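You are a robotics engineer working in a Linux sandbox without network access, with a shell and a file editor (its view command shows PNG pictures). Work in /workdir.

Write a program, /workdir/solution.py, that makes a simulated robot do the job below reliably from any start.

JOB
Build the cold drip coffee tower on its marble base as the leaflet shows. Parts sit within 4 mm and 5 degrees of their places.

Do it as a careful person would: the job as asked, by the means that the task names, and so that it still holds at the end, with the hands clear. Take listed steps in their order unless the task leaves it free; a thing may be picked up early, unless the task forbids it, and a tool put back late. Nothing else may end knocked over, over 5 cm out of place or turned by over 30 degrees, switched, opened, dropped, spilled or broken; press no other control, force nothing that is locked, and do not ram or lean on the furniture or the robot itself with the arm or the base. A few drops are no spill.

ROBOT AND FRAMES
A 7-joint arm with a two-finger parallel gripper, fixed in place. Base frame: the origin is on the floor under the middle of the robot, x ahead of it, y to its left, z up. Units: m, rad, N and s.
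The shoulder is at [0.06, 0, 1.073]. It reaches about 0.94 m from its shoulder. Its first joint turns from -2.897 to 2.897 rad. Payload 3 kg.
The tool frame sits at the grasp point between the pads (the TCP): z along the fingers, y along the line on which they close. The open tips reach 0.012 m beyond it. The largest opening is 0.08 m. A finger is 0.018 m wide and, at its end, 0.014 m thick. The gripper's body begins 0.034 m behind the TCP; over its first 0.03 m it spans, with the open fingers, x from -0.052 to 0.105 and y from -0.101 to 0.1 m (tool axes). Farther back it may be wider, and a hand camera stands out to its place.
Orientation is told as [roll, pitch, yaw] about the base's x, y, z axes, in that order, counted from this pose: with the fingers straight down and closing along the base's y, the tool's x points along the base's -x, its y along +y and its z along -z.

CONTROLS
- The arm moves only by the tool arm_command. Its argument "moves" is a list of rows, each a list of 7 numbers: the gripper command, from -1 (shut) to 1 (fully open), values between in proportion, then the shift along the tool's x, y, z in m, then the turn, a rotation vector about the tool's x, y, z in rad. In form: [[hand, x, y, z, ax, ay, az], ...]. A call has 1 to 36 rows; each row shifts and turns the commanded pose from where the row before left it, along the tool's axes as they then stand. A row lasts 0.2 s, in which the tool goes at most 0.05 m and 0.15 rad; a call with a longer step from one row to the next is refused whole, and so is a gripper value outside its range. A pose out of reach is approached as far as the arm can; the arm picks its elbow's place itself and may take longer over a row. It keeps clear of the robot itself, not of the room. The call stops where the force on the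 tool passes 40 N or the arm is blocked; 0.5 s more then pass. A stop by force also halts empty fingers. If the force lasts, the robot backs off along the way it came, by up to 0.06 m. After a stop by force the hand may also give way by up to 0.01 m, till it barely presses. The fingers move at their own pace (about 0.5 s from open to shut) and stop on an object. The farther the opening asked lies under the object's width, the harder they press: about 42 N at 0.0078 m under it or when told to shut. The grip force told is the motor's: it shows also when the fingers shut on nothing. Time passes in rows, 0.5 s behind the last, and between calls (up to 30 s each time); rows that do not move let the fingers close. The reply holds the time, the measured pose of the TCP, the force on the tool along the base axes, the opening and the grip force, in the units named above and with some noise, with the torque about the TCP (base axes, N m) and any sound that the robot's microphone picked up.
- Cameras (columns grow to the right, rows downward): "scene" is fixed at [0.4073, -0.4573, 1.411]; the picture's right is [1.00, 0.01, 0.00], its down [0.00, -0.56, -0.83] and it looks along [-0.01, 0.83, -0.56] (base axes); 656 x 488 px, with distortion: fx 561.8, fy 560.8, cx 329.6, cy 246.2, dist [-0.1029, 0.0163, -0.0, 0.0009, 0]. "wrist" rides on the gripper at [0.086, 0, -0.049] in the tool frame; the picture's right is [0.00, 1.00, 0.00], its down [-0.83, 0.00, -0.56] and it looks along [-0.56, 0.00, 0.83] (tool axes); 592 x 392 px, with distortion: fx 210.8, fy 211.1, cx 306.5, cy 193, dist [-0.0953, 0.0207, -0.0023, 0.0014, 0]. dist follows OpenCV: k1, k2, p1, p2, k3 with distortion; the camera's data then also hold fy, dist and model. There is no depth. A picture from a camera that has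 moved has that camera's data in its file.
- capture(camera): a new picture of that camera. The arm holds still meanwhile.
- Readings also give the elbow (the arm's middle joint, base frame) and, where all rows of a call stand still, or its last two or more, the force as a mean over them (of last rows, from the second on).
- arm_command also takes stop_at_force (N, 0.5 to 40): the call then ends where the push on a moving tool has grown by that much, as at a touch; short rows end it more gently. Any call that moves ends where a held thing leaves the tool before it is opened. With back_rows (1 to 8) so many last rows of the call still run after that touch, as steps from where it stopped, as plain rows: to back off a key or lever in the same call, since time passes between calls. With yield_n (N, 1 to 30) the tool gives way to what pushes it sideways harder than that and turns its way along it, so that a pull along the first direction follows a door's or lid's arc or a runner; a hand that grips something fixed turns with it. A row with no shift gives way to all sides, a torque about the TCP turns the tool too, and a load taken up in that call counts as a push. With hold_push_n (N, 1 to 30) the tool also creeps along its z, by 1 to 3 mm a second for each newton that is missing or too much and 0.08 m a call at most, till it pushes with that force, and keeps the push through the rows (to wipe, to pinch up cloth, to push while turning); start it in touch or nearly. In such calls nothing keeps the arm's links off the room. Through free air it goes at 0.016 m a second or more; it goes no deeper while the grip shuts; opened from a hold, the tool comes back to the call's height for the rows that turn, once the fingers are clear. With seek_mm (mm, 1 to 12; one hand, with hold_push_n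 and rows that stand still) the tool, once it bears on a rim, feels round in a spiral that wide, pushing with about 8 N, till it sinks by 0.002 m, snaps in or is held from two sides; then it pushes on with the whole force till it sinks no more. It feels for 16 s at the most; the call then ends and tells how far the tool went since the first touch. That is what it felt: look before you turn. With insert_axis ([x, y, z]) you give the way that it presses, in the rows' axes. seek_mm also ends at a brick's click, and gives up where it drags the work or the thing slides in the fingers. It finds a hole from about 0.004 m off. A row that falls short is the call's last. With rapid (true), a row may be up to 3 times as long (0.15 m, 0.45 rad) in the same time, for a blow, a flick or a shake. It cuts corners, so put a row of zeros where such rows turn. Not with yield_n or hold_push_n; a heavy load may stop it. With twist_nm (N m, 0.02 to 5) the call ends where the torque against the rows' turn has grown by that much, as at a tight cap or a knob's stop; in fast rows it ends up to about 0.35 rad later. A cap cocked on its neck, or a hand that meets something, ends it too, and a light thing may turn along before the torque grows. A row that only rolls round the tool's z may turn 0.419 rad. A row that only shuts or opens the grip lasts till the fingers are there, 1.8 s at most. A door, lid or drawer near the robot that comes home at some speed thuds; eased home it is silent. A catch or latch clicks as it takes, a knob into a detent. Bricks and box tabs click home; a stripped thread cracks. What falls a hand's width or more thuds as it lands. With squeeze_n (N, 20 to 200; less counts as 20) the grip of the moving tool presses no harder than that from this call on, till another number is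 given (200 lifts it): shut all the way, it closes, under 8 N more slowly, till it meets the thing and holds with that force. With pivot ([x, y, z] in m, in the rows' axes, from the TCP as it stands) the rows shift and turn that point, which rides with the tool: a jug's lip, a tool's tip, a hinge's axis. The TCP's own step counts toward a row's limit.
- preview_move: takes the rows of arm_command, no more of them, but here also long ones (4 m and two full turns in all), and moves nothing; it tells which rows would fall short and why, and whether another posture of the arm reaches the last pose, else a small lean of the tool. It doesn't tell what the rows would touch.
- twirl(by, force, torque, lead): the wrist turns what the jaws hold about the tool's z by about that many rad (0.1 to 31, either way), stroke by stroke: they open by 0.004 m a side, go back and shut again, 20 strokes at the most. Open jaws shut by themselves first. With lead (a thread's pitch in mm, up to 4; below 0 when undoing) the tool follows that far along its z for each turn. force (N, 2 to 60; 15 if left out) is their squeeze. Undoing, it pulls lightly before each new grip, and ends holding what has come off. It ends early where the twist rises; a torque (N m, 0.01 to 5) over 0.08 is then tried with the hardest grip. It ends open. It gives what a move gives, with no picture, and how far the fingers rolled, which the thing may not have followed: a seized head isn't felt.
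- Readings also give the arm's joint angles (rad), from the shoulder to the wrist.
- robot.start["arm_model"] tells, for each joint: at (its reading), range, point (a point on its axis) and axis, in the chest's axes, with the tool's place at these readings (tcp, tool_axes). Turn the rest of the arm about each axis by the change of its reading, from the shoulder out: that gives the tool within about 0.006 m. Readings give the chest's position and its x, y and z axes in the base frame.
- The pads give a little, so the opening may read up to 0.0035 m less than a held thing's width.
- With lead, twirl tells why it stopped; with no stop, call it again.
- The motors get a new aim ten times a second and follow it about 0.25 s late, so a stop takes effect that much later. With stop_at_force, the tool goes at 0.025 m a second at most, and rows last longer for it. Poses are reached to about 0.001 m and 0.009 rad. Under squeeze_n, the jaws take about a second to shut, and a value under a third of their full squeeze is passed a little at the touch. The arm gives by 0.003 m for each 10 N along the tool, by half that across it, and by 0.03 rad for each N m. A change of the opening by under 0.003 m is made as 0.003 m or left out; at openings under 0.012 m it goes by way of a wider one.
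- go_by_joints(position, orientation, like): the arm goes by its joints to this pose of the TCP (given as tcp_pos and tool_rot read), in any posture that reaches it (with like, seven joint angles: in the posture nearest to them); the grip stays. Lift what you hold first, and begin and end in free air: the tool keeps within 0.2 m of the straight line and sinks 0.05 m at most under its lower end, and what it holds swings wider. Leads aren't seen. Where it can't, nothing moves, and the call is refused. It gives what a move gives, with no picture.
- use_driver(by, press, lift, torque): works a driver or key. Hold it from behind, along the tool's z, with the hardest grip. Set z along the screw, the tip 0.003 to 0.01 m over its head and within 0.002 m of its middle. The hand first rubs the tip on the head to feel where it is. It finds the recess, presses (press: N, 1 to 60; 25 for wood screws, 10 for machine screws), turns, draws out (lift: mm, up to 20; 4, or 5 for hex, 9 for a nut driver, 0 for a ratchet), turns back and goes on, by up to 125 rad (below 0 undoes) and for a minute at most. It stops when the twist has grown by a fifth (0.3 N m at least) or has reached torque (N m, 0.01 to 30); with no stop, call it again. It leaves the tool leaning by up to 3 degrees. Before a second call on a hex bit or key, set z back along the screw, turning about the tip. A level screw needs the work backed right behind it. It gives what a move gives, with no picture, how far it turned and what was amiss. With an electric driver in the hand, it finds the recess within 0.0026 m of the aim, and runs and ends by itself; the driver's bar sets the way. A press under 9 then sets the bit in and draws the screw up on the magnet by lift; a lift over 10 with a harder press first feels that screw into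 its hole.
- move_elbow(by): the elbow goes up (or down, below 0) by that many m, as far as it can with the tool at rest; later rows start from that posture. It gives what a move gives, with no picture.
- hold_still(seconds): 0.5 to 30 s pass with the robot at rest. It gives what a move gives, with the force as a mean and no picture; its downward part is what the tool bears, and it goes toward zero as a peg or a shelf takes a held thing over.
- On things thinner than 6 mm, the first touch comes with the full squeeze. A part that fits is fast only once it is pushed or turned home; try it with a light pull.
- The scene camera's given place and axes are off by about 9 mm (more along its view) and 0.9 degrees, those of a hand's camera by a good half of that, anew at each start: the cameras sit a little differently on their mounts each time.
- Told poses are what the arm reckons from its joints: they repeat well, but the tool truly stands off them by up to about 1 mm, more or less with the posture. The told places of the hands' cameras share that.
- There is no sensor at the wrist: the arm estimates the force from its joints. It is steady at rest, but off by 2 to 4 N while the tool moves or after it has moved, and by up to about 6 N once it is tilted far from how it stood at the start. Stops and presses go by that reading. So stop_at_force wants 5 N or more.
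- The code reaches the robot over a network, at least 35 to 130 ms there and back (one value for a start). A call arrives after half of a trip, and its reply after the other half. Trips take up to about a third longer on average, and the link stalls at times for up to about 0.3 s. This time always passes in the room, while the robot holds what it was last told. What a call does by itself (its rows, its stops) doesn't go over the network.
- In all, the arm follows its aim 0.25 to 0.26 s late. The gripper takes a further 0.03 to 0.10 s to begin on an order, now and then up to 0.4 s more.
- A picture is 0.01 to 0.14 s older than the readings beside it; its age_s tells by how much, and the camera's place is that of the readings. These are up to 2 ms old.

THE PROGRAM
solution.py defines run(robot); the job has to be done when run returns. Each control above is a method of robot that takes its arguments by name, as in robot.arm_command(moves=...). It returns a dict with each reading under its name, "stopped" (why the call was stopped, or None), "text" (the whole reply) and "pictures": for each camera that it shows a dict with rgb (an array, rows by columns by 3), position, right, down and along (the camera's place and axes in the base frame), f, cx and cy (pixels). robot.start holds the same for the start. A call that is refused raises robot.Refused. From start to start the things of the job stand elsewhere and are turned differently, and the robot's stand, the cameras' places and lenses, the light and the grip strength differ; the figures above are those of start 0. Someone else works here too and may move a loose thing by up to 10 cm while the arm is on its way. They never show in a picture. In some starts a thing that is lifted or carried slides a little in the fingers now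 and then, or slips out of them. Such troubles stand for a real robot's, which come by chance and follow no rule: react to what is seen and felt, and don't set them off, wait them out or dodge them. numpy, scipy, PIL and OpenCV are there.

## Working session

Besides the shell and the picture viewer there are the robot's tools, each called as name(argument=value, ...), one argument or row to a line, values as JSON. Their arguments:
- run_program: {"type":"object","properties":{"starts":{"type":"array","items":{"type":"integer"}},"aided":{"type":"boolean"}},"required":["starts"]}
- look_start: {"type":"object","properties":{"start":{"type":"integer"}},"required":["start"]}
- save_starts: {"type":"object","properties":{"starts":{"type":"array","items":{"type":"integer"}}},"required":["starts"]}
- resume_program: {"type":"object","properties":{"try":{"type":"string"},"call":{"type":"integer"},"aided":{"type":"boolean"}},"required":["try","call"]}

Start 0 reads:
clock: 0.0
tcp_pos: [0.0277, 0.3798, 1.0878]
tool_rot: [-0.002, 0.0, -0.002]
contact_force: [0.0, 0.0, 0.0]
ft_torque: [0.0, 0.0, 0.0]
gripper_width: 0.0799
grip_force: 0.1
joint angles: [1.133, -0.595, 0.469, 2.541, 0.279, 1.161, 1.417]
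elbow: [-0.023, -0.0889, 1.3759]
chest position: [0.0001, -0.0003, 1.073]
chest axes: [[1.0, 0.0, 0.0], [0.0, 1.0, 0.0], [0.0, 0.0, 1.0]]
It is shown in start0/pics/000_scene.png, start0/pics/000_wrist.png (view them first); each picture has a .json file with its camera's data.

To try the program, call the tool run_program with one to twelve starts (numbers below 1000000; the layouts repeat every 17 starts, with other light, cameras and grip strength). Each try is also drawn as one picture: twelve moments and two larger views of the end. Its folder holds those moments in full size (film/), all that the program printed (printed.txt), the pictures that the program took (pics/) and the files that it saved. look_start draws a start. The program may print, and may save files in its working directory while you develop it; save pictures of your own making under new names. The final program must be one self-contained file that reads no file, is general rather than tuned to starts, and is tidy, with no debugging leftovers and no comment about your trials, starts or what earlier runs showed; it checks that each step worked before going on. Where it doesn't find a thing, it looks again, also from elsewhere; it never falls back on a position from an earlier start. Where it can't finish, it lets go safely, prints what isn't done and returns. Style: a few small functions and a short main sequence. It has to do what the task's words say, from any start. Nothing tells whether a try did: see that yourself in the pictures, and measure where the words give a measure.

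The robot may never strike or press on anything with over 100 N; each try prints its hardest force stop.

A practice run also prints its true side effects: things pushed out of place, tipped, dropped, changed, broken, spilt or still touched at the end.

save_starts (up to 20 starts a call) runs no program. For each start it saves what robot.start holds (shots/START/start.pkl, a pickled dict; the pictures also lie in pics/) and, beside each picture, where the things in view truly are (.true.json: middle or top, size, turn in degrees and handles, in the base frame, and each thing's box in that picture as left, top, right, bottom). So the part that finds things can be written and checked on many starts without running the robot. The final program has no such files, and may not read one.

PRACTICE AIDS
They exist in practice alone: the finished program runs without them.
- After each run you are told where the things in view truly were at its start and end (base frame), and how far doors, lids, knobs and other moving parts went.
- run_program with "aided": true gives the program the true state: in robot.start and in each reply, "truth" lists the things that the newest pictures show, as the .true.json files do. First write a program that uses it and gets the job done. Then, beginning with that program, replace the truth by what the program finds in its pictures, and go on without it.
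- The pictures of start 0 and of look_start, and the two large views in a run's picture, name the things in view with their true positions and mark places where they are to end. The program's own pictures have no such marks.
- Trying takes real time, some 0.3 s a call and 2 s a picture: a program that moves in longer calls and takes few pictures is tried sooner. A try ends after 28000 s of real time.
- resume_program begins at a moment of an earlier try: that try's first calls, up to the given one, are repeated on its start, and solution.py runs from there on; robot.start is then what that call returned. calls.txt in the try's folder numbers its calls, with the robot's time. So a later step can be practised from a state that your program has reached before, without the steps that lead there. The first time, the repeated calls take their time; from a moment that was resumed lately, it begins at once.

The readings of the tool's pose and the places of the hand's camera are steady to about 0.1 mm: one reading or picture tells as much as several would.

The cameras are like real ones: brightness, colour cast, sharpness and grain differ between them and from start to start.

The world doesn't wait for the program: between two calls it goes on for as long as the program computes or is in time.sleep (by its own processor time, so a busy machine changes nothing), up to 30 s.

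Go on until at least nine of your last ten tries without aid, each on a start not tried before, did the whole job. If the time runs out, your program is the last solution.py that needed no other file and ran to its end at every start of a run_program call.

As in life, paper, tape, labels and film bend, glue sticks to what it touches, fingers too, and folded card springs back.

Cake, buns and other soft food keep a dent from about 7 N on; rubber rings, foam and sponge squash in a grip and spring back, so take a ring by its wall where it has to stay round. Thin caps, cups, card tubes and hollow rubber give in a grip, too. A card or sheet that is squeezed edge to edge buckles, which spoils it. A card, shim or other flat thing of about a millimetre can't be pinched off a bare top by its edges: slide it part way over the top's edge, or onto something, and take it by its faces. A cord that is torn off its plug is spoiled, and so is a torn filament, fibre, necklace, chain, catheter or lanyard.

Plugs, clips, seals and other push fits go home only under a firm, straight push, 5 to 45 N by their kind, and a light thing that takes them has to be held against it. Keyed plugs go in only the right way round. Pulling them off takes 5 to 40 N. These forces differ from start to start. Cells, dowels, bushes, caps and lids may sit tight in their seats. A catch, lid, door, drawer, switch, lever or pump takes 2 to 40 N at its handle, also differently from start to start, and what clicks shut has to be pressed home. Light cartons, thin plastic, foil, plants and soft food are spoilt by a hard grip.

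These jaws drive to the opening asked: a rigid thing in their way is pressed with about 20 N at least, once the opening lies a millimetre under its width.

```bash
cd /workdir; ls -laR . | head -50; cat start0/pics/*.json; nproc; free -g; python3 -c "import cv2,scipy,numpy;print(cv2.__version__,scipy.__version__,numpy.__version__)"
```

```text
.:
total 16
drwxr-xr-x  4 agent agent 4096 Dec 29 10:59 .
drwxr-xr-x 22 root  root  4096 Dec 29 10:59 ..
drwxr-xr-x  2 agent agent 4096 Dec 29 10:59 pics
drwxr-xr-x  3 agent agent 4096 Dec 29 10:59 start0

./pics:
total 8
drwxr-xr-x 2 agent agent 4096 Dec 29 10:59 .
drwxr-xr-x 4 agent agent 4096 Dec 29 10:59 ..

./start0:
total 12
drwxr-xr-x 3 agent agent 4096 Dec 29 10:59 .
drwxr-xr-x 4 agent agent 4096 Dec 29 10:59 ..
drwxr-xr-x 2 agent agent 4096 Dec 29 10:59 pics

./start0/pics:
total 924
drwxr-xr-x 2 agent agent   4096 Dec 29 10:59 .
drwxr-xr-x 3 agent agent   4096 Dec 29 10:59 ..
-rw-r--r-- 1 agent agent    268 Jan  1  1970 000_scene.json
-rw-r--r-- 1 agent agent 530440 Jan  1  1970 000_scene.png
-rw-r--r-- 1 agent agent    277 Jan  1  1970 000_wrist.json
-rw-r--r-- 1 agent agent 393552 Jan  1  1970 000_wrist.png
{"position": [0.4073, -0.4573, 1.411], "right": [1.0, 0.0088, 0.0], "down": [0.0049, -0.5607, -0.828], "along": [-0.0073, 0.828, -0.5607], "f": 561.8, "cx": 329.6, "cy": 246.2, "fy": 560.8, "dist": [-0.1029, 0.0163, -0.0, 0.0009, 0], "model": "radial", "age_s": 0.049}{"position": [-0.0585, 0.3803, 1.1353], "right": [0.0014, 1.0, -0.0015], "down": [0.8271, -0.0002, 0.5622], "along": [0.5622, -0.0021, -0.8271], "f": 210.8, "cx": 306.5, "cy": 193.0, "fy": 211.1, "dist": [-0.0953, 0.0207, -0.0023, 0.0014, 0], "model": "radial", "age_s": 0.045}2
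               total        used        free      shared  buff/cache   available
Mem:               3           0           3           0           0           3
Swap:              0           0           0
4.12.0 1.16.1 2.3.5
```

View /workdir/start0/pics/000_scene.png

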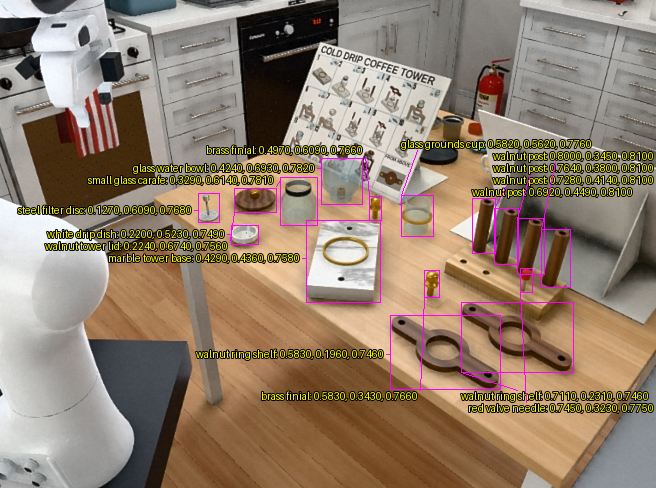

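View /workdir/start0/pics/000_wrist.png

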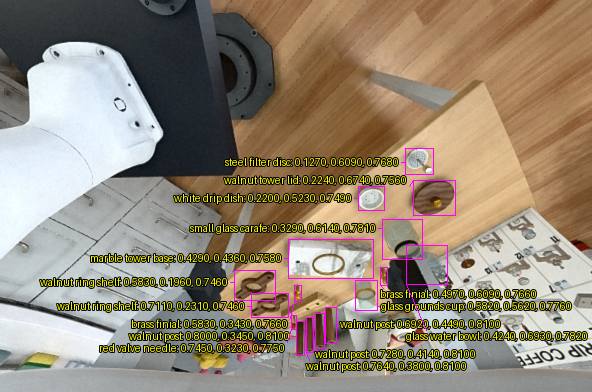

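save_starts(
  starts=[0,1,2,3,4,5,6,7,8,9,10,11,12,13,14,15,16],
)

```text
shots/0: start.pkl, pics/000_scene.true.json, pics/000_wrist.true.json
shots/1: start.pkl, pics/000_scene.true.json, pics/000_wrist.true.json
shots/2: start.pkl, pics/000_scene.true.json, pics/000_wrist.true.json
shots/3: start.pkl, pics/000_scene.true.json, pics/000_wrist.true.json
shots/4: start.pkl, pics/000_scene.true.json, pics/000_wrist.true.json
shots/5: start.pkl, pics/000_scene.true.json, pics/000_wrist.true.json
shots/6: start.pkl, pics/000_scene.true.json, pics/000_wrist.true.json
shots/7: start.pkl, pics/000_scene.true.json, pics/000_wrist.true.json
shots/8: start.pkl, pics/000_scene.true.json, pics/000_wrist.true.json
shots/9: start.pkl, pics/000_scene.true.json, pics/000_wrist.true.json
shots/10: start.pkl, pics/000_scene.true.json, pics/000_wrist.true.json
shots/11: start.pkl, pics/000_scene.true.json, pics/000_wrist.true.json
shots/12: start.pkl, pics/000_scene.true.json, pics/000_wrist.true.json
shots/13: start.pkl, pics/000_scene.true.json, pics/000_wrist.true.json
shots/14: start.pkl, pics/000_scene.true.json, pics/000_wrist.true.json
shots/15: start.pkl, pics/000_scene.true.json, pics/000_wrist.true.json
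shots/16: start.pkl, pics/000_scene.true.json, pics/000_wrist.true.json
```

```bash
cd /workdir; ls shots/0 shots/0/pics; cat shots/0/pics/000_scene.true.json; python3 -c "
import pickle
d=pickle.load(open('shots/0/start.pkl','rb'))
for k,v in d.items():
    if k!='pictures': print(k,v)
for k,v in d['pictures'].items(): print(k,{a:(b if a!='rgb' else b.shape) for a,b in v.items()})
"
```

```text
shots/0:
pics
start.pkl

shots/0/pics:
000_scene.json
000_scene.png
000_scene.true.json
000_wrist.json
000_wrist.png
000_wrist.true.json
{"time_s": 0.0, "things": [{"name": "marble tower base", "centre": [0.429, 0.436, 0.758], "size": [0.22, 0.12, 0.036], "yaw": 84.0, "tilt": 0, "foot_top_z": [0.74, 0.776], "box": [306, 220, 380, 302]}, {"name": "walnut post", "centre": [0.692, 0.449, 0.81], "size": [0.026, 0.026, 0.136], "yaw": -44.0, "tilt": 0, "foot_top_z": [0.742, 0.878], "box": [472, 198, 495, 253]}, {"name": "walnut post", "centre": [0.728, 0.414, 0.81], "size": [0.026, 0.026, 0.136], "yaw": -44.0, "tilt": 0, "foot_top_z": [0.742, 0.878], "box": [494, 208, 518, 264]}, {"name": "walnut post", "centre": [0.764, 0.38, 0.81], "size": [0.026, 0.026, 0.136], "yaw": -44.0, "tilt": 0, "foot_top_z": [0.742, 0.878], "box": [517, 218, 544, 274]}, {"name": "walnut post", "centre": [0.8, 0.345, 0.81], "size": [0.026, 0.026, 0.136], "yaw": -44.0, "tilt": 0, "foot_top_z": [0.742, 0.878], "box": [541, 229, 570, 287]}, {"name": "walnut ring shelf", "centre": [0.711, 0.231, 0.746], "size": [0.204, 0.086, 0.012], "yaw": -44.0, "tilt": 0, "foot_top_z": [0.74, 0.752], "box": [461, 302, 573, 372]}, {"name": "brass finial", "centre": [0.497, 0.609, 0.766], "size": [0.026, 0.026, 0.052], "yaw": -16.0, "tilt": 0, "foot_top_z": [0.74, 0.792], "box": [369, 196, 381, 220]}, {"name": "walnut ring shelf",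 "centre": [0.583, 0.196, 0.746], "size": [0.204, 0.086, 0.012], "yaw": -44.0, "tilt": 0, "foot_top_z": [0.74, 0.752], "box": [390, 315, 500, 389]}, {"name": "brass finial", "centre": [0.583, 0.343, 0.766], "size": [0.026, 0.026, 0.052], "yaw": 32.0, "tilt": 0, "foot_top_z": [0.74, 0.792], "box": [424, 270, 439, 297]}, {"name": "small glass carafe", "centre": [0.329, 0.614, 0.781], "size": [0.078, 0.078, 0.082], "yaw": 41.0, "tilt": 0, "foot_top_z": [0.74, 0.822], "box": [280, 177, 317, 225]}, {"name": "glass grounds cup", "centre": [0.582, 0.562, 0.776], "size": [0.065, 0.065, 0.072], "yaw": -130.0, "tilt": 0, "foot_top_z": [0.74, 0.812], "box": [401, 195, 433, 236]}, {"name": "steel filter disc", "centre": [0.127, 0.609, 0.768], "size": [0.045, 0.045, 0.057], "yaw": 70.0, "tilt": 0, "foot_top_z": [0.74, 0.797], "box": [198, 193, 219, 222]}, {"name": "white drip dish", "centre": [0.22, 0.523, 0.749], "size": [0.056, 0.056, 0.018], "yaw": 168.0, "tilt": 0, "foot_top_z": [0.74, 0.758], "box": [231, 225, 258, 244]}, {"name": "glass water bowl", "centre": [0.424, 0.693, 0.782], "size": [0.092, 0.092, 0.085], "yaw": -37.0, "tilt": 0, "foot_top_z": [0.74, 0.825], "box": [321, 158, 362, 204]}, {"name": "red valve needle", "centre": [0.745, 0.323, 0.775], "size": [0.016, 0.016, 0.071], "yaw": -44.0, "tilt": 0, "foot_top_z": [0.74, 0.811], "box": [520, 268, 532, 292]}, {"name": "walnut tower lid", "centre": [0.224, 0.674, 0.756], "size": [0.096, 0.096, 0.032], "yaw": -40.0, "tilt": 0, "foot_top_z": [0.74, 0.772], "box": [234, 188, 276, 212]}]}stopped None
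text clock: 0.0
tcp_pos: [0.0277, 0.3798, 1.0878]
tool_rot: [-0.002, 0.0, -0.002]
contact_force: [0.0, 0.0, 0.0]
ft_torque: [0.0, 0.0, 0.0]
gripper_width: 0.0799
grip_force: 0.1
joint angles: [1.133, -0.595, 0.469, 2.541, 0.279, 1.161, 1.417]
elbow: [-0.023, -0.0889, 1.3759]
chest position: [0.0001, -0.0003, 1.073]
chest axes: [[1.0, 0.0, 0.0], [0.0, 1.0, 0.0], [0.0, 0.0, 1.0]]
clock 0.0
tcp_pos [0.0277, 0.3798, 1.0878]
tool_rot [-0.002, 0.0, -0.002]
contact_force [0.0, 0.0, 0.0]
ft_torque [0.0, 0.0, 0.0]
gripper_width 0.0799
grip_force 0.1
joint angles [1.133, -0.595, 0.469, 2.541, 0.279, 1.161, 1.417]
elbow [-0.023, -0.0889, 1.3759]
chest position [0.0001, -0.0003, 1.073]
chest axes [[1.0, 0.0, 0.0], [0.0, 1.0, 0.0], [0.0, 0.0, 1.0]]
arm_model {'at': [1.1322, -0.59463, 0.4688, 2.5405, 0.27978, 1.16064, 1.41651], 'range': [[-2.86234, 2.86234], [-1.72788, 1.72788], [-2.86234, 2.86234], [0.10472, 3.03687], [-2.86234, 2.86234], [-0.57596, 3.12414], [-3.64774, 2.07694]], 'point': [[0.06, 0.0, 0.0], [0.06, 0.0, 0.0], [-0.0152, -0.1603, 0.2618], [-0.023, -0.0892, 0.303], [0.0141, 0.2933, 0.2218], [0.0141, 0.2933, 0.2218], [0.0277, 0.38, 0.1147]], 'axis': [[0.0, 0.0, 1.0], [-0.9054, 0.4246, 0.0], [-0.2379, -0.5071, 0.8284], [-0.9666, 0.04, -0.2531], [0.1423, 0.9052, -0.4006], [-0.9879, 0.1553, 0.0], [-0.0003, -0.0019, -1.0]], 'slides': [False, False, False, False, False, False, False], 'tcp': [0.0277, 0.3798, 0.0147], 'tool_axes': [[-1.0, 0.0017, 0.0003], [0.0017, 1.0, -0.0019], [-0.0003, -0.0019, -1.0]]}
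scene {'position': array([ 0.4073, -0.4573,  1.411 ]), 'right': array([1.    , 0.0088, 0.    ]), 'down': array([ 0.0049, -0.5607, -0.828 ]), 'along': array([-0.0073,  0.828 , -0.5607]), 'f': 561.8, 'cx': 329.6, 'cy': 246.2, 'fy': 560.8, 'dist': array([-0.1029,  0.0163, -0.    ,  0.0009,  0.    ]), 'model': 'radial', 'age_s': 0.049, 'rgb': (488, 656, 3)}
wrist {'position': array([-0.0585,  0.3803,  1.1353]), 'right': array([ 0.0014,  1.    , -0.0015]), 'down': array([ 8.271e-01, -2.000e-04,  5.622e-01]), 'along': array([ 0.5622, -0.0021, -0.8271]), 'f': 210.8, 'cx': 306.5, 'cy': 193.0, 'fy': 211.1, 'dist': array([-0.0953,  0.0207, -0.0023,  0.0014,  0.    ]), 'model': 'radial', 'age_s': 0.045, 'rgb': (392, 592, 3)}
```

```bash
cd /workdir; mkdir -p tmp; python3 -c "
import cv2,numpy as np
ims=[cv2.imread(f'shots/{i}/pics/000_scene.png') for i in range(17)]
print([i.shape for i in ims])
ims=[cv2.resize(i,(656,488)) for i in ims]
for k in range(3):
    s=ims[k*6:k*6+6]
    while len(s)<6: s.append(s[0]*0)
    cv2.imwrite(f'tmp/m{k}.png',np.vstack([np.hstack(s[:3]),np.hstack(s[3:])]))
cv2.imwrite('tmp/a.png',cv2.resize(ims[0][30:400,170:620],None,fx=3.5,fy=3.5,interpolation=cv2.INTER_CUBIC))
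"
```

```text
[(488, 656, 3), (488, 656, 3), (488, 656, 3), (488, 656, 3), (488, 656, 3), (488, 656, 3), (488, 656, 3), (488, 656, 3), (488, 656, 3), (488, 656, 3), (488, 656, 3), (488, 656, 3), (488, 656, 3), (488, 656, 3), (488, 656, 3), (488, 656, 3), (488, 656, 3)]
```

View /workdir/tmp/a.png

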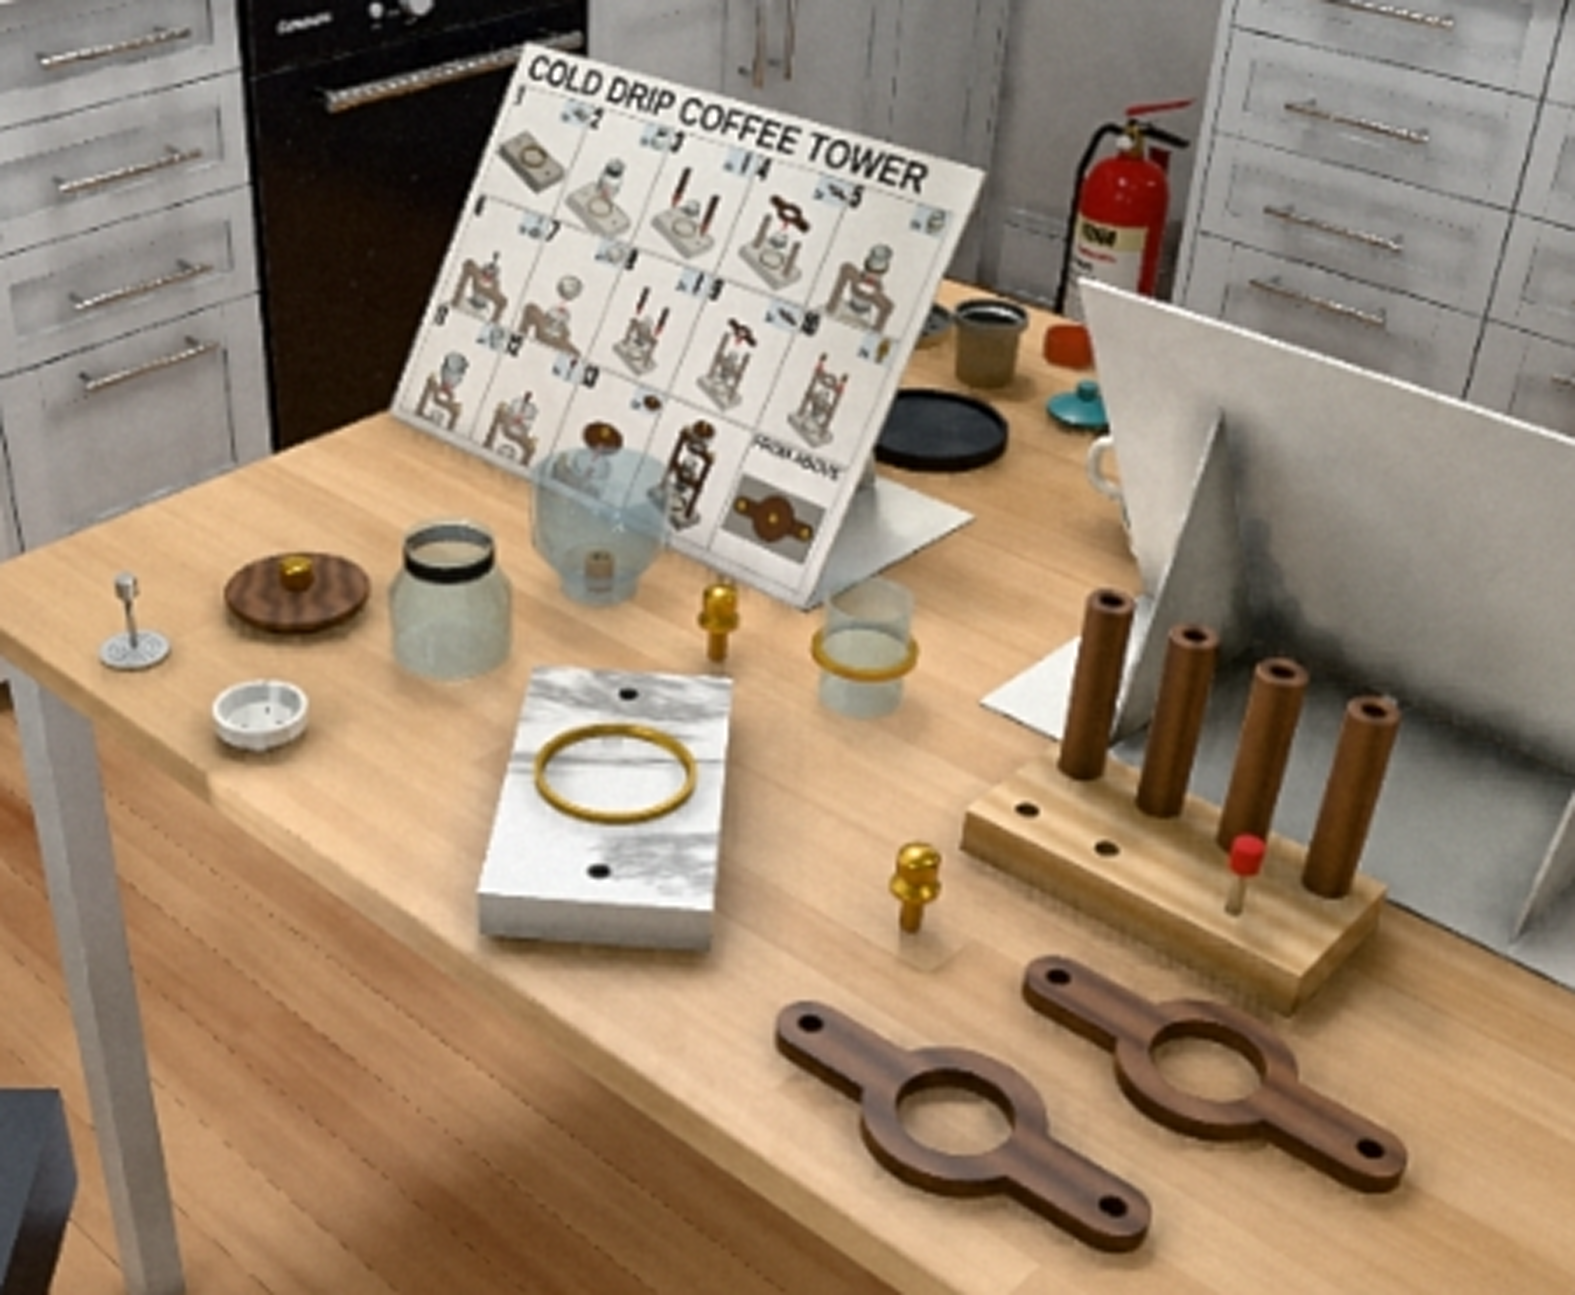

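View /workdir/tmp/m0.png

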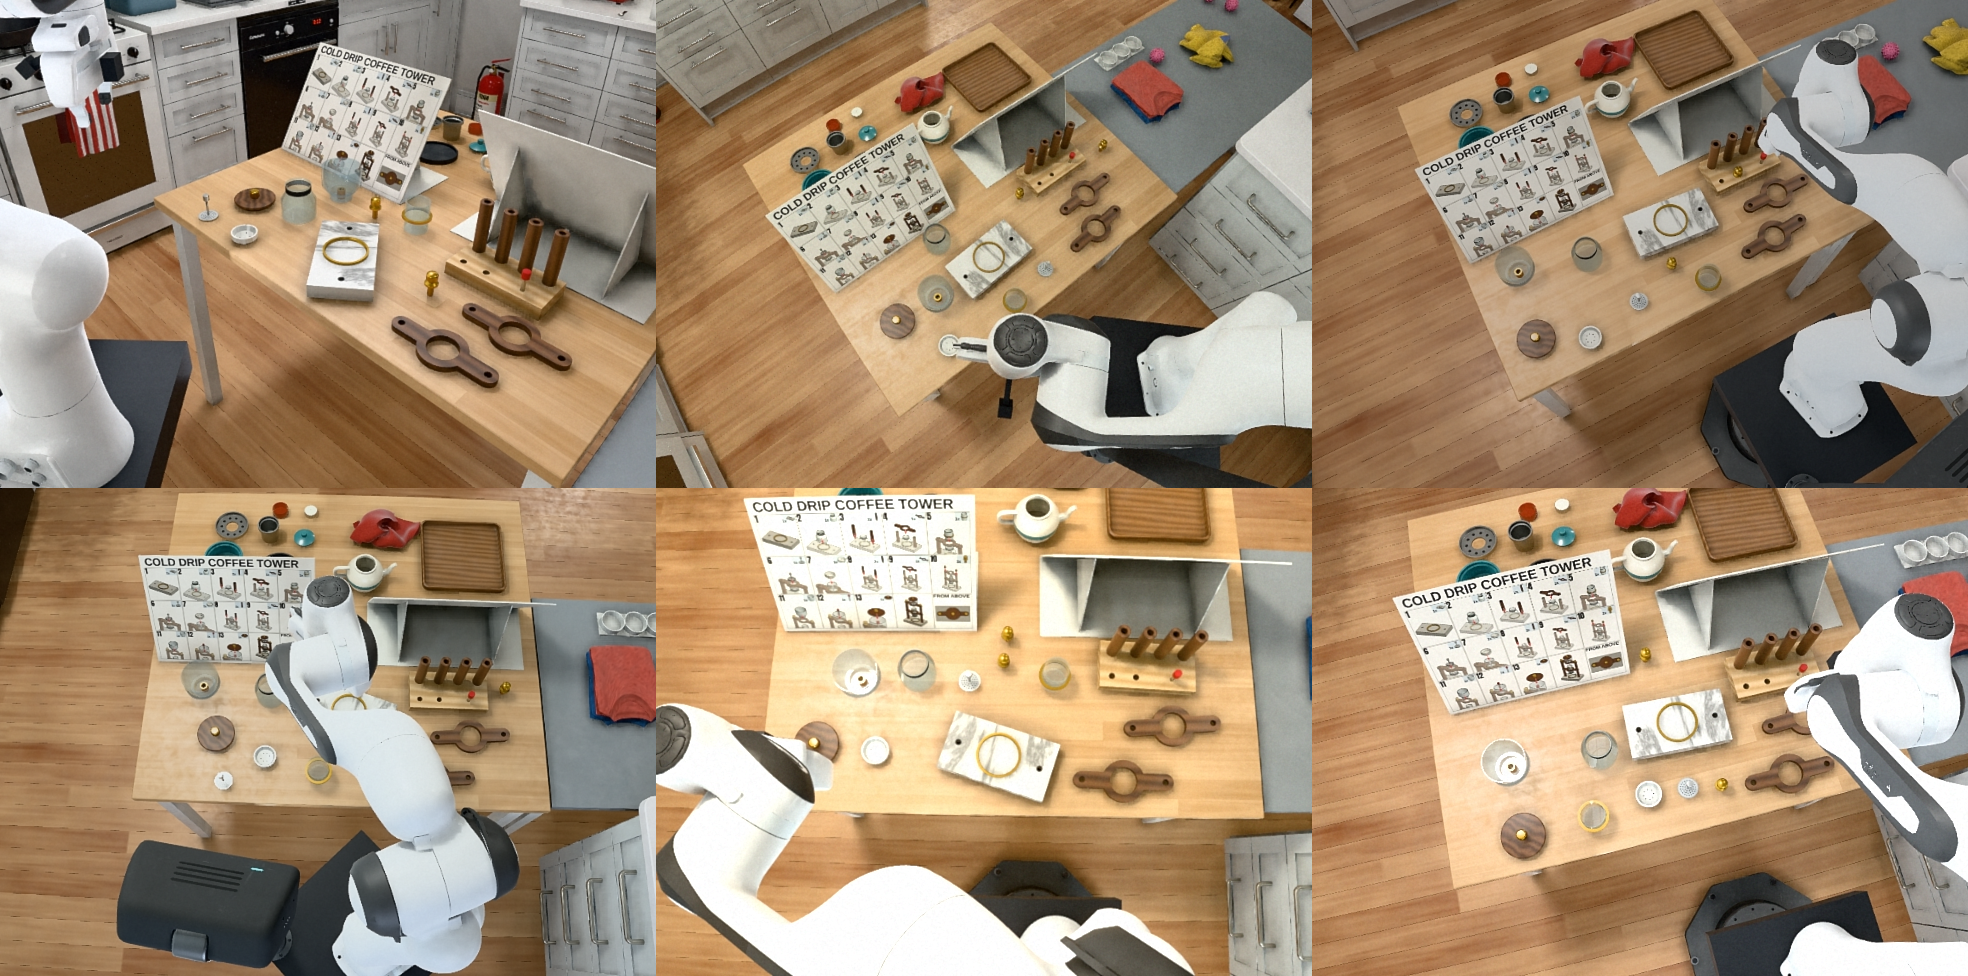

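View /workdir/tmp/m1.png

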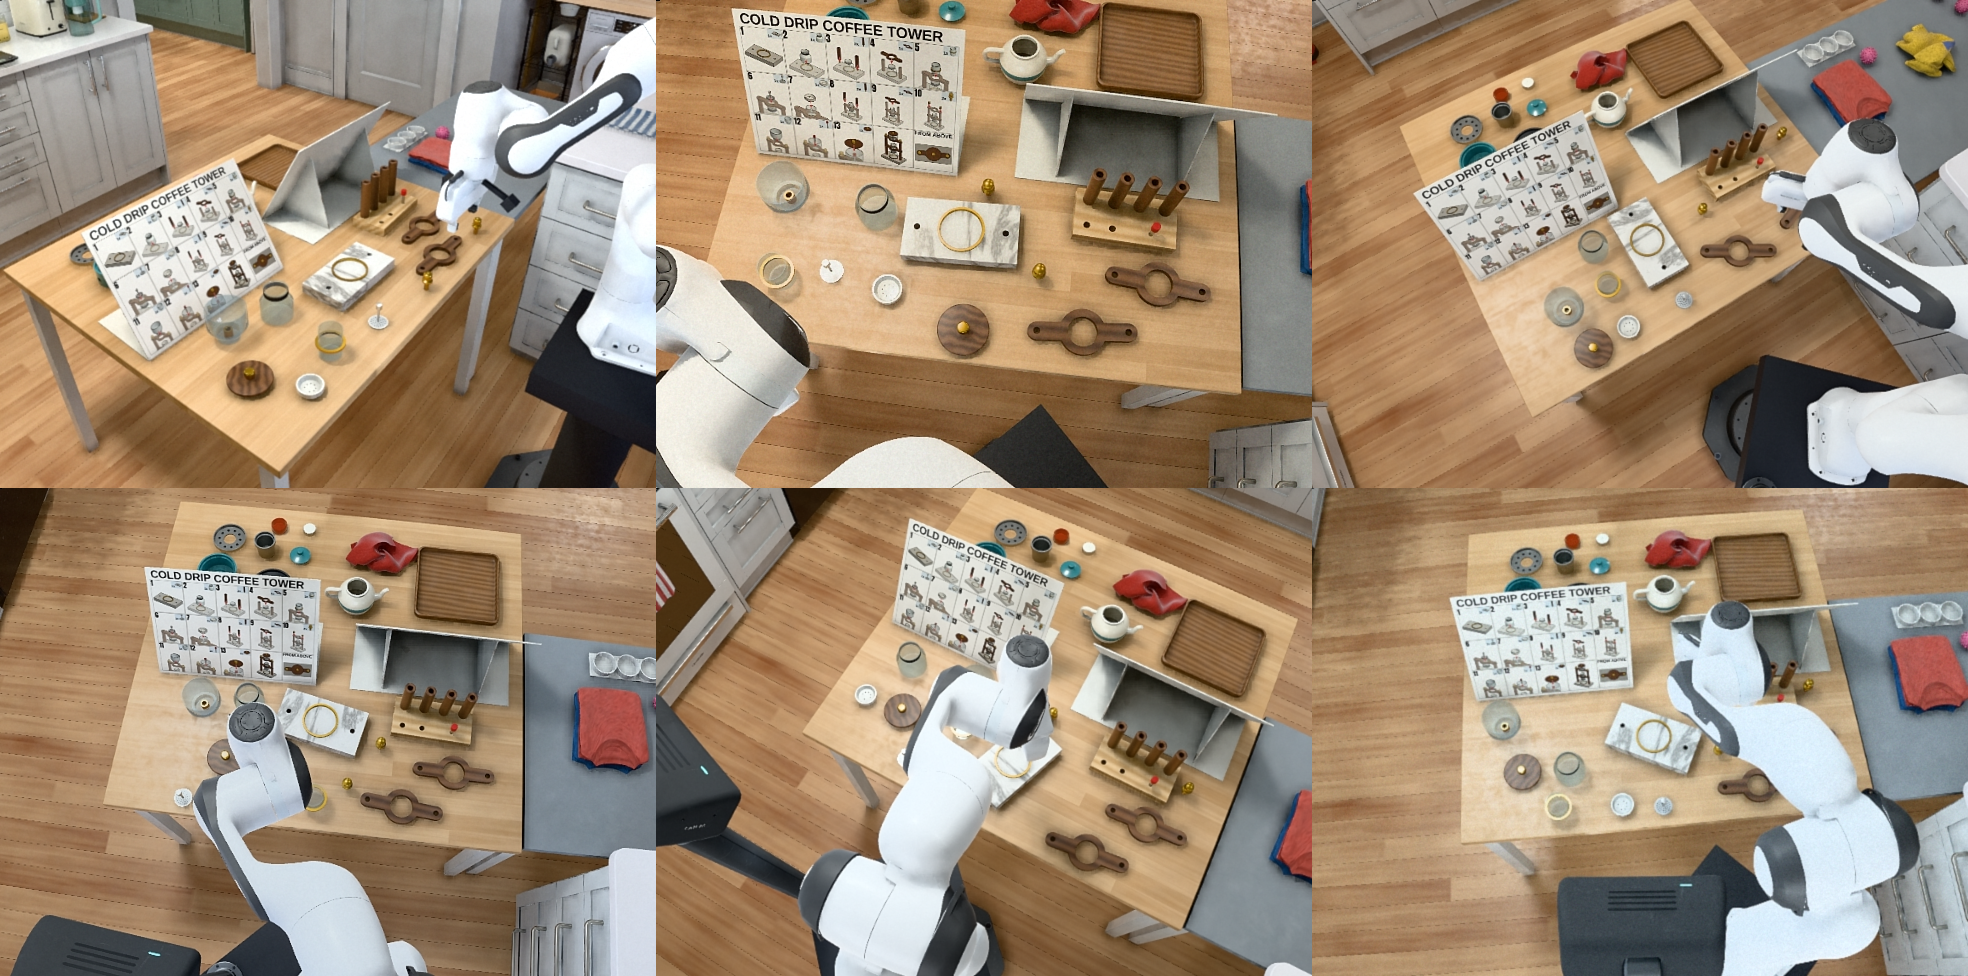

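View /workdir/tmp/m2.png

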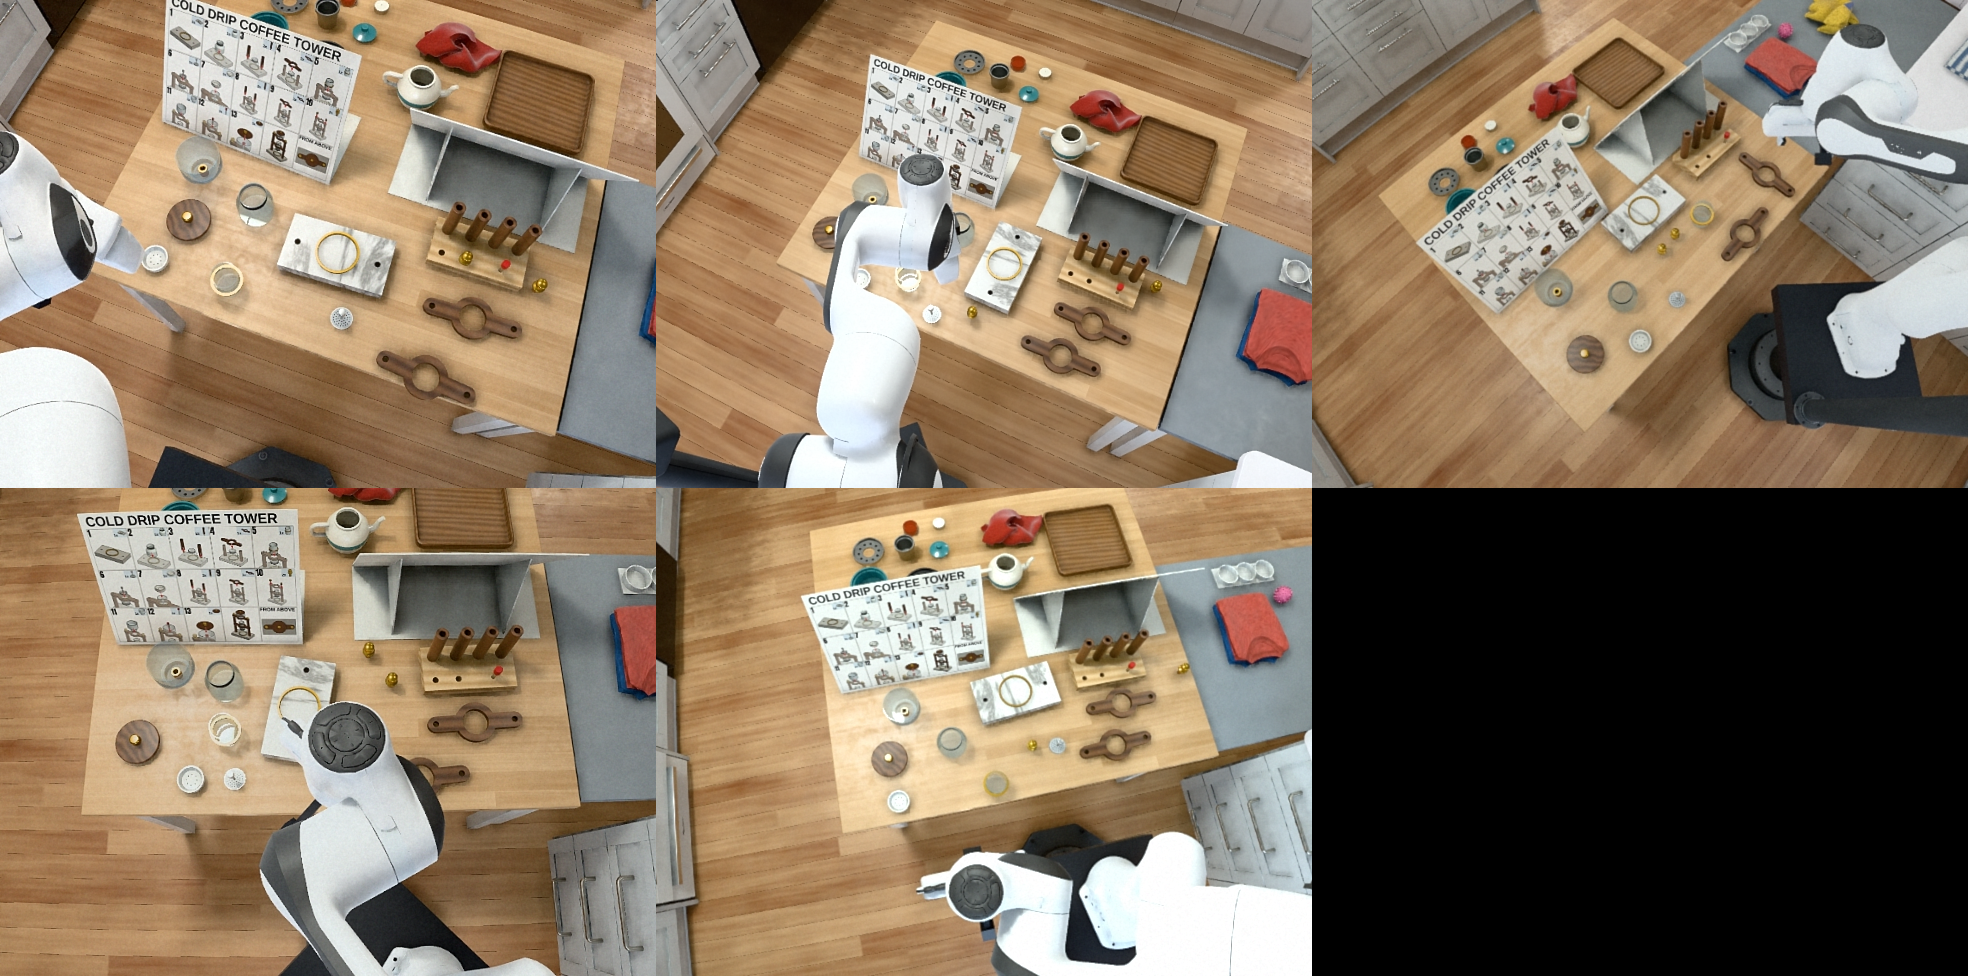

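```bash
cd /workdir; python3 -c "
import pickle,json,numpy as np
np.set_printoptions(precision=3,suppress=True,linewidth=200)
for i in range(17):
    d=pickle.load(open(f'shots/{i}/start.pkl','rb'))
    s=d['pictures']['scene'];w=d['pictures']['wrist']
    print(i,'tcp',d['tcp_pos'],d['tool_rot'],'sh',d['arm_model']['point'][0],d['chest position'][2],'cam',s['position'],s['f'],w['f'])
    T={}
    for c in ('scene','wrist'):
        for t in json.load(open(f'shots/{i}/pics/000_{c}.true.json'))['things']:
            T[(t['name'],tuple(t['centre']))]=t
    print('   ',len(T),'; '.join(f\"{t['name'].split()[-1]} {t['centre'][0]:.2f},{t['centre'][1]:.2f}\"+(f\" y{t['yaw']:.0f} z{t['foot_top_z'][0]}\" if t['name'][-4:] in('base','edle') else '') for t in T.values()))
    if i==0: S0={t['name']:t['size'] for t in T.values()}
    for t in T.values():
        if S0.get(t['name'])!=t['size'] or t['tilt']: print('   diff',t)
"
```

```text
0 tcp [0.0277, 0.3798, 1.0878] [-0.002, 0.0, -0.002] sh [0.06, 0.0, 0.0] 1.073 cam [ 0.407 -0.457  1.411] 561.8 210.8
    16 base 0.43,0.44 y84 z0.74; post 0.69,0.45; post 0.73,0.41; post 0.76,0.38; post 0.80,0.34; shelf 0.71,0.23; finial 0.50,0.61; shelf 0.58,0.20; finial 0.58,0.34; carafe 0.33,0.61; cup 0.58,0.56; disc 0.13,0.61; dish 0.22,0.52; bowl 0.42,0.69; needle 0.74,0.32 y-44 z0.74; lid 0.22,0.67
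1 tcp [-0.0025, 0.4468, 1.0144] [0.0, -0.002, 0.0] sh [0.06, 0.0, 0.0] 1.073 cam [-0.073  0.487  1.821] 397.8 210.8
    16 base 0.28,0.52 y-42 z0.74; post 0.58,0.44; post 0.61,0.40; post 0.65,0.37; post 0.68,0.33; shelf 0.53,0.26; finial 0.49,0.46; shelf 0.42,0.22; finial 0.70,0.21; carafe 0.32,0.68; cup 0.17,0.44; disc 0.28,0.36; dish 0.03,0.59; bowl 0.15,0.65; needle 0.63,0.31 y-45 z0.74; lid 0.08,0.74
2 tcp [0.4771, -0.1256, 1.0915] [0.0, 0.0, -0.002] sh [0.06, 0.0, 0.0] 1.073 cam [0.037 0.468 2.132] 580.8 210.8
    16 base 0.56,0.12 y-94 z0.74; post 0.66,-0.06; post 0.66,-0.10; post 0.66,-0.15; post 0.66,-0.20; shelf 0.51,-0.18; finial 0.46,0.18; shelf 0.41,-0.10; finial 0.60,-0.10; carafe 0.58,0.35; cup 0.38,0.12; disc 0.41,0.29; dish 0.38,0.44; bowl 0.62,0.53; needle 0.60,-0.18 y-90 z0.74; lid 0.44,0.56
3 tcp [0.2883, 0.464, 1.0803] [0.0, 0.0, 0.0] sh [0.06, 0.0, 0.0] 1.073 cam [-0.061  0.076  2.163] 594.9 210.8
    16 base 0.34,0.45 y-64 z0.74; post 0.54,0.39; post 0.57,0.35; post 0.61,0.32; post 0.65,0.28; shelf 0.53,0.20; finial 0.68,0.22; shelf 0.38,0.18; finial 0.27,0.27; carafe 0.24,0.63; cup 0.18,0.39; disc -0.00,0.54; dish 0.11,0.51; bowl 0.12,0.76; needle 0.59,0.26 y-45 z0.74; lid 0.06,0.64
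4 tcp [0.346, 0.4396, 1.086] [-0.002, 0.0, 0.0] sh [0.06, 0.0, 0.0] 1.0732 cam [0.254 0.13  1.855] 551.1 210.8
    16 base 0.44,0.12 y72 z0.74; post 0.67,-0.12; post 0.66,-0.17; post 0.66,-0.22; post 0.66,-0.27; shelf 0.51,-0.24; finial 0.64,0.11; shelf 0.40,-0.14; finial 0.70,0.10; carafe 0.62,0.29; cup 0.61,0.00; disc 0.60,0.18; dish 0.45,0.37; bowl 0.60,0.40; needle 0.61,-0.24 y-92 z0.74; lid 0.46,0.49
5 tcp [0.5075, -0.0611, 1.0421] [0.0, 0.0, 0.0] sh [0.06, 0.0, 0.0] 1.073 cam [0.308 0.324 1.828] 507.5 210.8
    16 base 0.61,0.17 y-93 z0.74; post 0.71,-0.01; post 0.71,-0.06; post 0.71,-0.10; post 0.71,-0.15; shelf 0.56,-0.12; finial 0.45,0.11; shelf 0.44,-0.05; finial 0.78,0.20; carafe 0.59,0.34; cup 0.45,0.39; disc 0.47,0.18; dish 0.47,0.26; bowl 0.60,0.54; needle 0.65,-0.13 y-90 z0.74; lid 0.45,0.54
6 tcp [0.3965, 0.1383, 0.9952] [0.0, 0.002, 0.0] sh [0.06, 0.0, 0.0] 1.0729 cam [-0.003  1.151  1.652] 594.9 210.8
    16 base 0.64,0.19 y89 z0.74; post 0.76,-0.04; post 0.76,-0.09; post 0.76,-0.14; post 0.76,-0.19; shelf 0.61,-0.13; finial 0.48,-0.19; shelf 0.51,-0.03; finial 0.47,0.11; carafe 0.70,0.40; cup 0.53,0.42; disc 0.50,0.28; dish 0.50,0.53; bowl 0.73,0.52; needle 0.71,-0.16 y-87 z0.74; lid 0.61,0.59
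7 tcp [-0.1211, 0.4891, 1.0868] [0.0, 0.0, 0.0] sh [0.06, 0.0, 0.0] 1.0729 cam [0.015 0.206 1.833] 592.8 210.8
    16 base 0.25,0.56 y-43 z0.74; post 0.48,0.46; post 0.52,0.42; post 0.55,0.38; post 0.59,0.35; shelf 0.48,0.25; finial 0.34,0.60; shelf 0.31,0.27; finial 0.31,0.40; carafe 0.15,0.70; cup -0.08,0.70; disc 0.01,0.65; dish 0.07,0.55; bowl 0.02,0.83; needle 0.53,0.33 y-47 z0.74; lid 0.14,0.41
8 tcp [0.4068, 0.2644, 1.0572] [0.0, 0.0, 0.0] sh [0.06, 0.0, 0.0] 1.073 cam [-0.019  0.499  1.851] 449.1 210.8
    16 base 0.37,0.58 y45 z0.74; post 0.61,0.46; post 0.65,0.43; post 0.68,0.39; post 0.72,0.35; shelf 0.60,0.19; finial 0.49,0.46; shelf 0.41,0.34; finial 0.79,0.28; carafe 0.32,0.71; cup 0.23,0.64; disc 0.24,0.45; dish 0.14,0.57; bowl 0.14,0.72; needle 0.66,0.34 y-45 z0.74; lid 0.07,0.64
9 tcp [0.1742, 0.4029, 1.0736] [0.0, 0.0, 0.002] sh [0.06, 0.0, 0.0] 1.073 cam [0.07  0.084 2.175] 594.9 210.8
    16 base 0.39,0.52 y123 z0.74; post 0.59,0.42; post 0.62,0.39; post 0.66,0.35; post 0.69,0.31; shelf 0.57,0.22; finial 0.47,0.38; shelf 0.41,0.23; finial 0.34,0.35; carafe 0.28,0.68; cup 0.25,0.38; disc 0.01,0.58; dish 0.18,0.46; bowl 0.19,0.75; needle 0.63,0.29 y-48 z0.74; lid 0.15,0.60
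10 tcp [0.3544, 0.3311, 1.0411] [0.0, 0.0, 0.0] sh [0.06, 0.0, 0.0] 1.073 cam [ 0.152 -0.121  2.119] 594.9 210.8
    16 base 0.36,0.35 y-155 z0.74; post 0.61,0.32; post 0.65,0.28; post 0.68,0.25; post 0.72,0.21; shelf 0.62,0.11; finial 0.49,0.44; shelf 0.46,0.09; finial 0.74,0.16; carafe 0.19,0.69; cup 0.27,0.47; disc 0.11,0.44; dish 0.05,0.64; bowl 0.33,0.56; needle 0.66,0.19 y-45 z0.74; lid 0.14,0.57
11 tcp [0.3713, 0.419, 1.0146] [0.0, 0.0, 0.002] sh [0.06, 0.0, 0.0] 1.0732 cam [-0.159  0.162  2.176] 594.9 210.8
    16 base 0.28,0.50 y-71 z0.74; post 0.50,0.44; post 0.54,0.40; post 0.57,0.37; post 0.61,0.33; shelf 0.51,0.22; finial 0.35,0.35; shelf 0.35,0.22; finial 0.65,0.28; carafe 0.07,0.61; cup -0.02,0.56; disc 0.15,0.37; dish 0.09,0.45; bowl 0.05,0.82; needle 0.55,0.31 y-45 z0.74; lid -0.00,0.70
12 tcp [0.3983, 0.3513, 1.0808] [0.0, 0.0, 0.0] sh [0.06, 0.0, 0.0] 1.0729 cam [ 0.24  -0.078  1.843] 563.6 210.8
    16 base 0.63,0.04 y-87 z0.74; post 0.76,-0.17; post 0.76,-0.21; post 0.76,-0.27; post 0.76,-0.32; shelf 0.60,-0.26; finial 0.70,-0.38; shelf 0.45,-0.21; finial 0.70,-0.22; carafe 0.67,0.23; cup 0.50,0.22; disc 0.51,-0.02; dish 0.49,0.39; bowl 0.72,0.38; needle 0.70,-0.29 y-89 z0.74; lid 0.60,0.36
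13 tcp [0.3123, 0.4645, 1.0895] [0.0, 0.001, 0.002] sh [0.06, 0.0, 0.0] 1.073 cam [ 0.21  -0.033  2.139] 594.9 210.8
    16 base 0.49,0.51 y44 z0.74; post 0.68,0.46; post 0.72,0.43; post 0.75,0.39; post 0.79,0.35; shelf 0.64,0.29; finial 0.37,0.41; shelf 0.54,0.24; finial 0.83,0.31; carafe 0.42,0.64; cup 0.25,0.55; disc 0.28,0.45; dish 0.14,0.60; bowl 0.23,0.81; needle 0.73,0.33 y-45 z0.74; lid 0.10,0.76
14 tcp [0.3968, 0.2252, 1.0744] [0.0, 0.0, 0.0] sh [0.06, 0.0, 0.0] 1.0731 cam [-0.118  0.577  1.802] 405.4 210.8
    16 base 0.38,0.57 y134 z0.74; post 0.56,0.45; post 0.60,0.41; post 0.63,0.38; post 0.67,0.34; shelf 0.51,0.20; finial 0.26,0.53; shelf 0.31,0.29; finial 0.31,0.49; carafe 0.13,0.64; cup 0.36,0.41; disc 0.13,0.49; dish 0.02,0.59; bowl 0.15,0.81; needle 0.61,0.32 y-47 z0.74; lid -0.01,0.73
15 tcp [0.1693, 0.3453, 1.0789] [0.0, 0.0, 0.0] sh [0.06, 0.0, 0.0] 1.073 cam [0.067 0.257 1.831] 527.2 210.8
    16 base 0.28,0.56 y35 z0.74; post 0.56,0.44; post 0.59,0.40; post 0.63,0.37; post 0.67,0.34; shelf 0.52,0.28; finial 0.47,0.55; shelf 0.34,0.28; finial 0.46,0.46; carafe 0.21,0.72; cup 0.13,0.63; disc 0.08,0.55; dish 0.01,0.62; bowl 0.15,0.81; needle 0.61,0.31 y-43 z0.74; lid -0.01,0.76
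16 tcp [0.1823, 0.3282, 1.0113] [0.0, 0.002, -0.002] sh [0.06, 0.0, 0.0] 1.0728 cam [0.24  0.309 1.876] 427.1 210.8
    16 base 0.61,0.14 y95 z0.74; post 0.66,-0.05; post 0.66,-0.10; post 0.66,-0.15; post 0.66,-0.20; shelf 0.52,-0.14; finial 0.45,0.13; shelf 0.41,-0.10; finial 0.58,-0.34; carafe 0.50,0.34; cup 0.37,0.24; disc 0.44,0.06; dish 0.38,0.50; bowl 0.61,0.44; needle 0.61,-0.18 y-90 z0.74; lid 0.49,0.51
```

```bash
cd /workdir; python3 -c "
import cv2,numpy as np
im=cv2.imread('shots/7/pics/000_scene.png')
cv2.imwrite('tmp/a.png',cv2.resize(im[0:185,70:320],None,fx=6,fy=6,interpolation=cv2.INTER_CUBIC))
"; python3 -c "import torch" ; pip list 2>/dev/null | head -50; which gcc g++ cc clang
```

```text
Traceback (most recent call last):
  File "<string>", line 1, in <module>
    import torch
ModuleNotFoundError: No module named 'torch'
which: no gcc in (/usr/local/sbin:/usr/local/bin:/usr/sbin:/usr/bin:/sbin:/bin)
which: no g++ in (/usr/local/sbin:/usr/local/bin:/usr/sbin:/usr/bin:/sbin:/bin)
which: no cc in (/usr/local/sbin:/usr/local/bin:/usr/sbin:/usr/bin:/sbin:/bin)
which: no clang in (/usr/local/sbin:/usr/local/bin:/usr/sbin:/usr/bin:/sbin:/bin)
```

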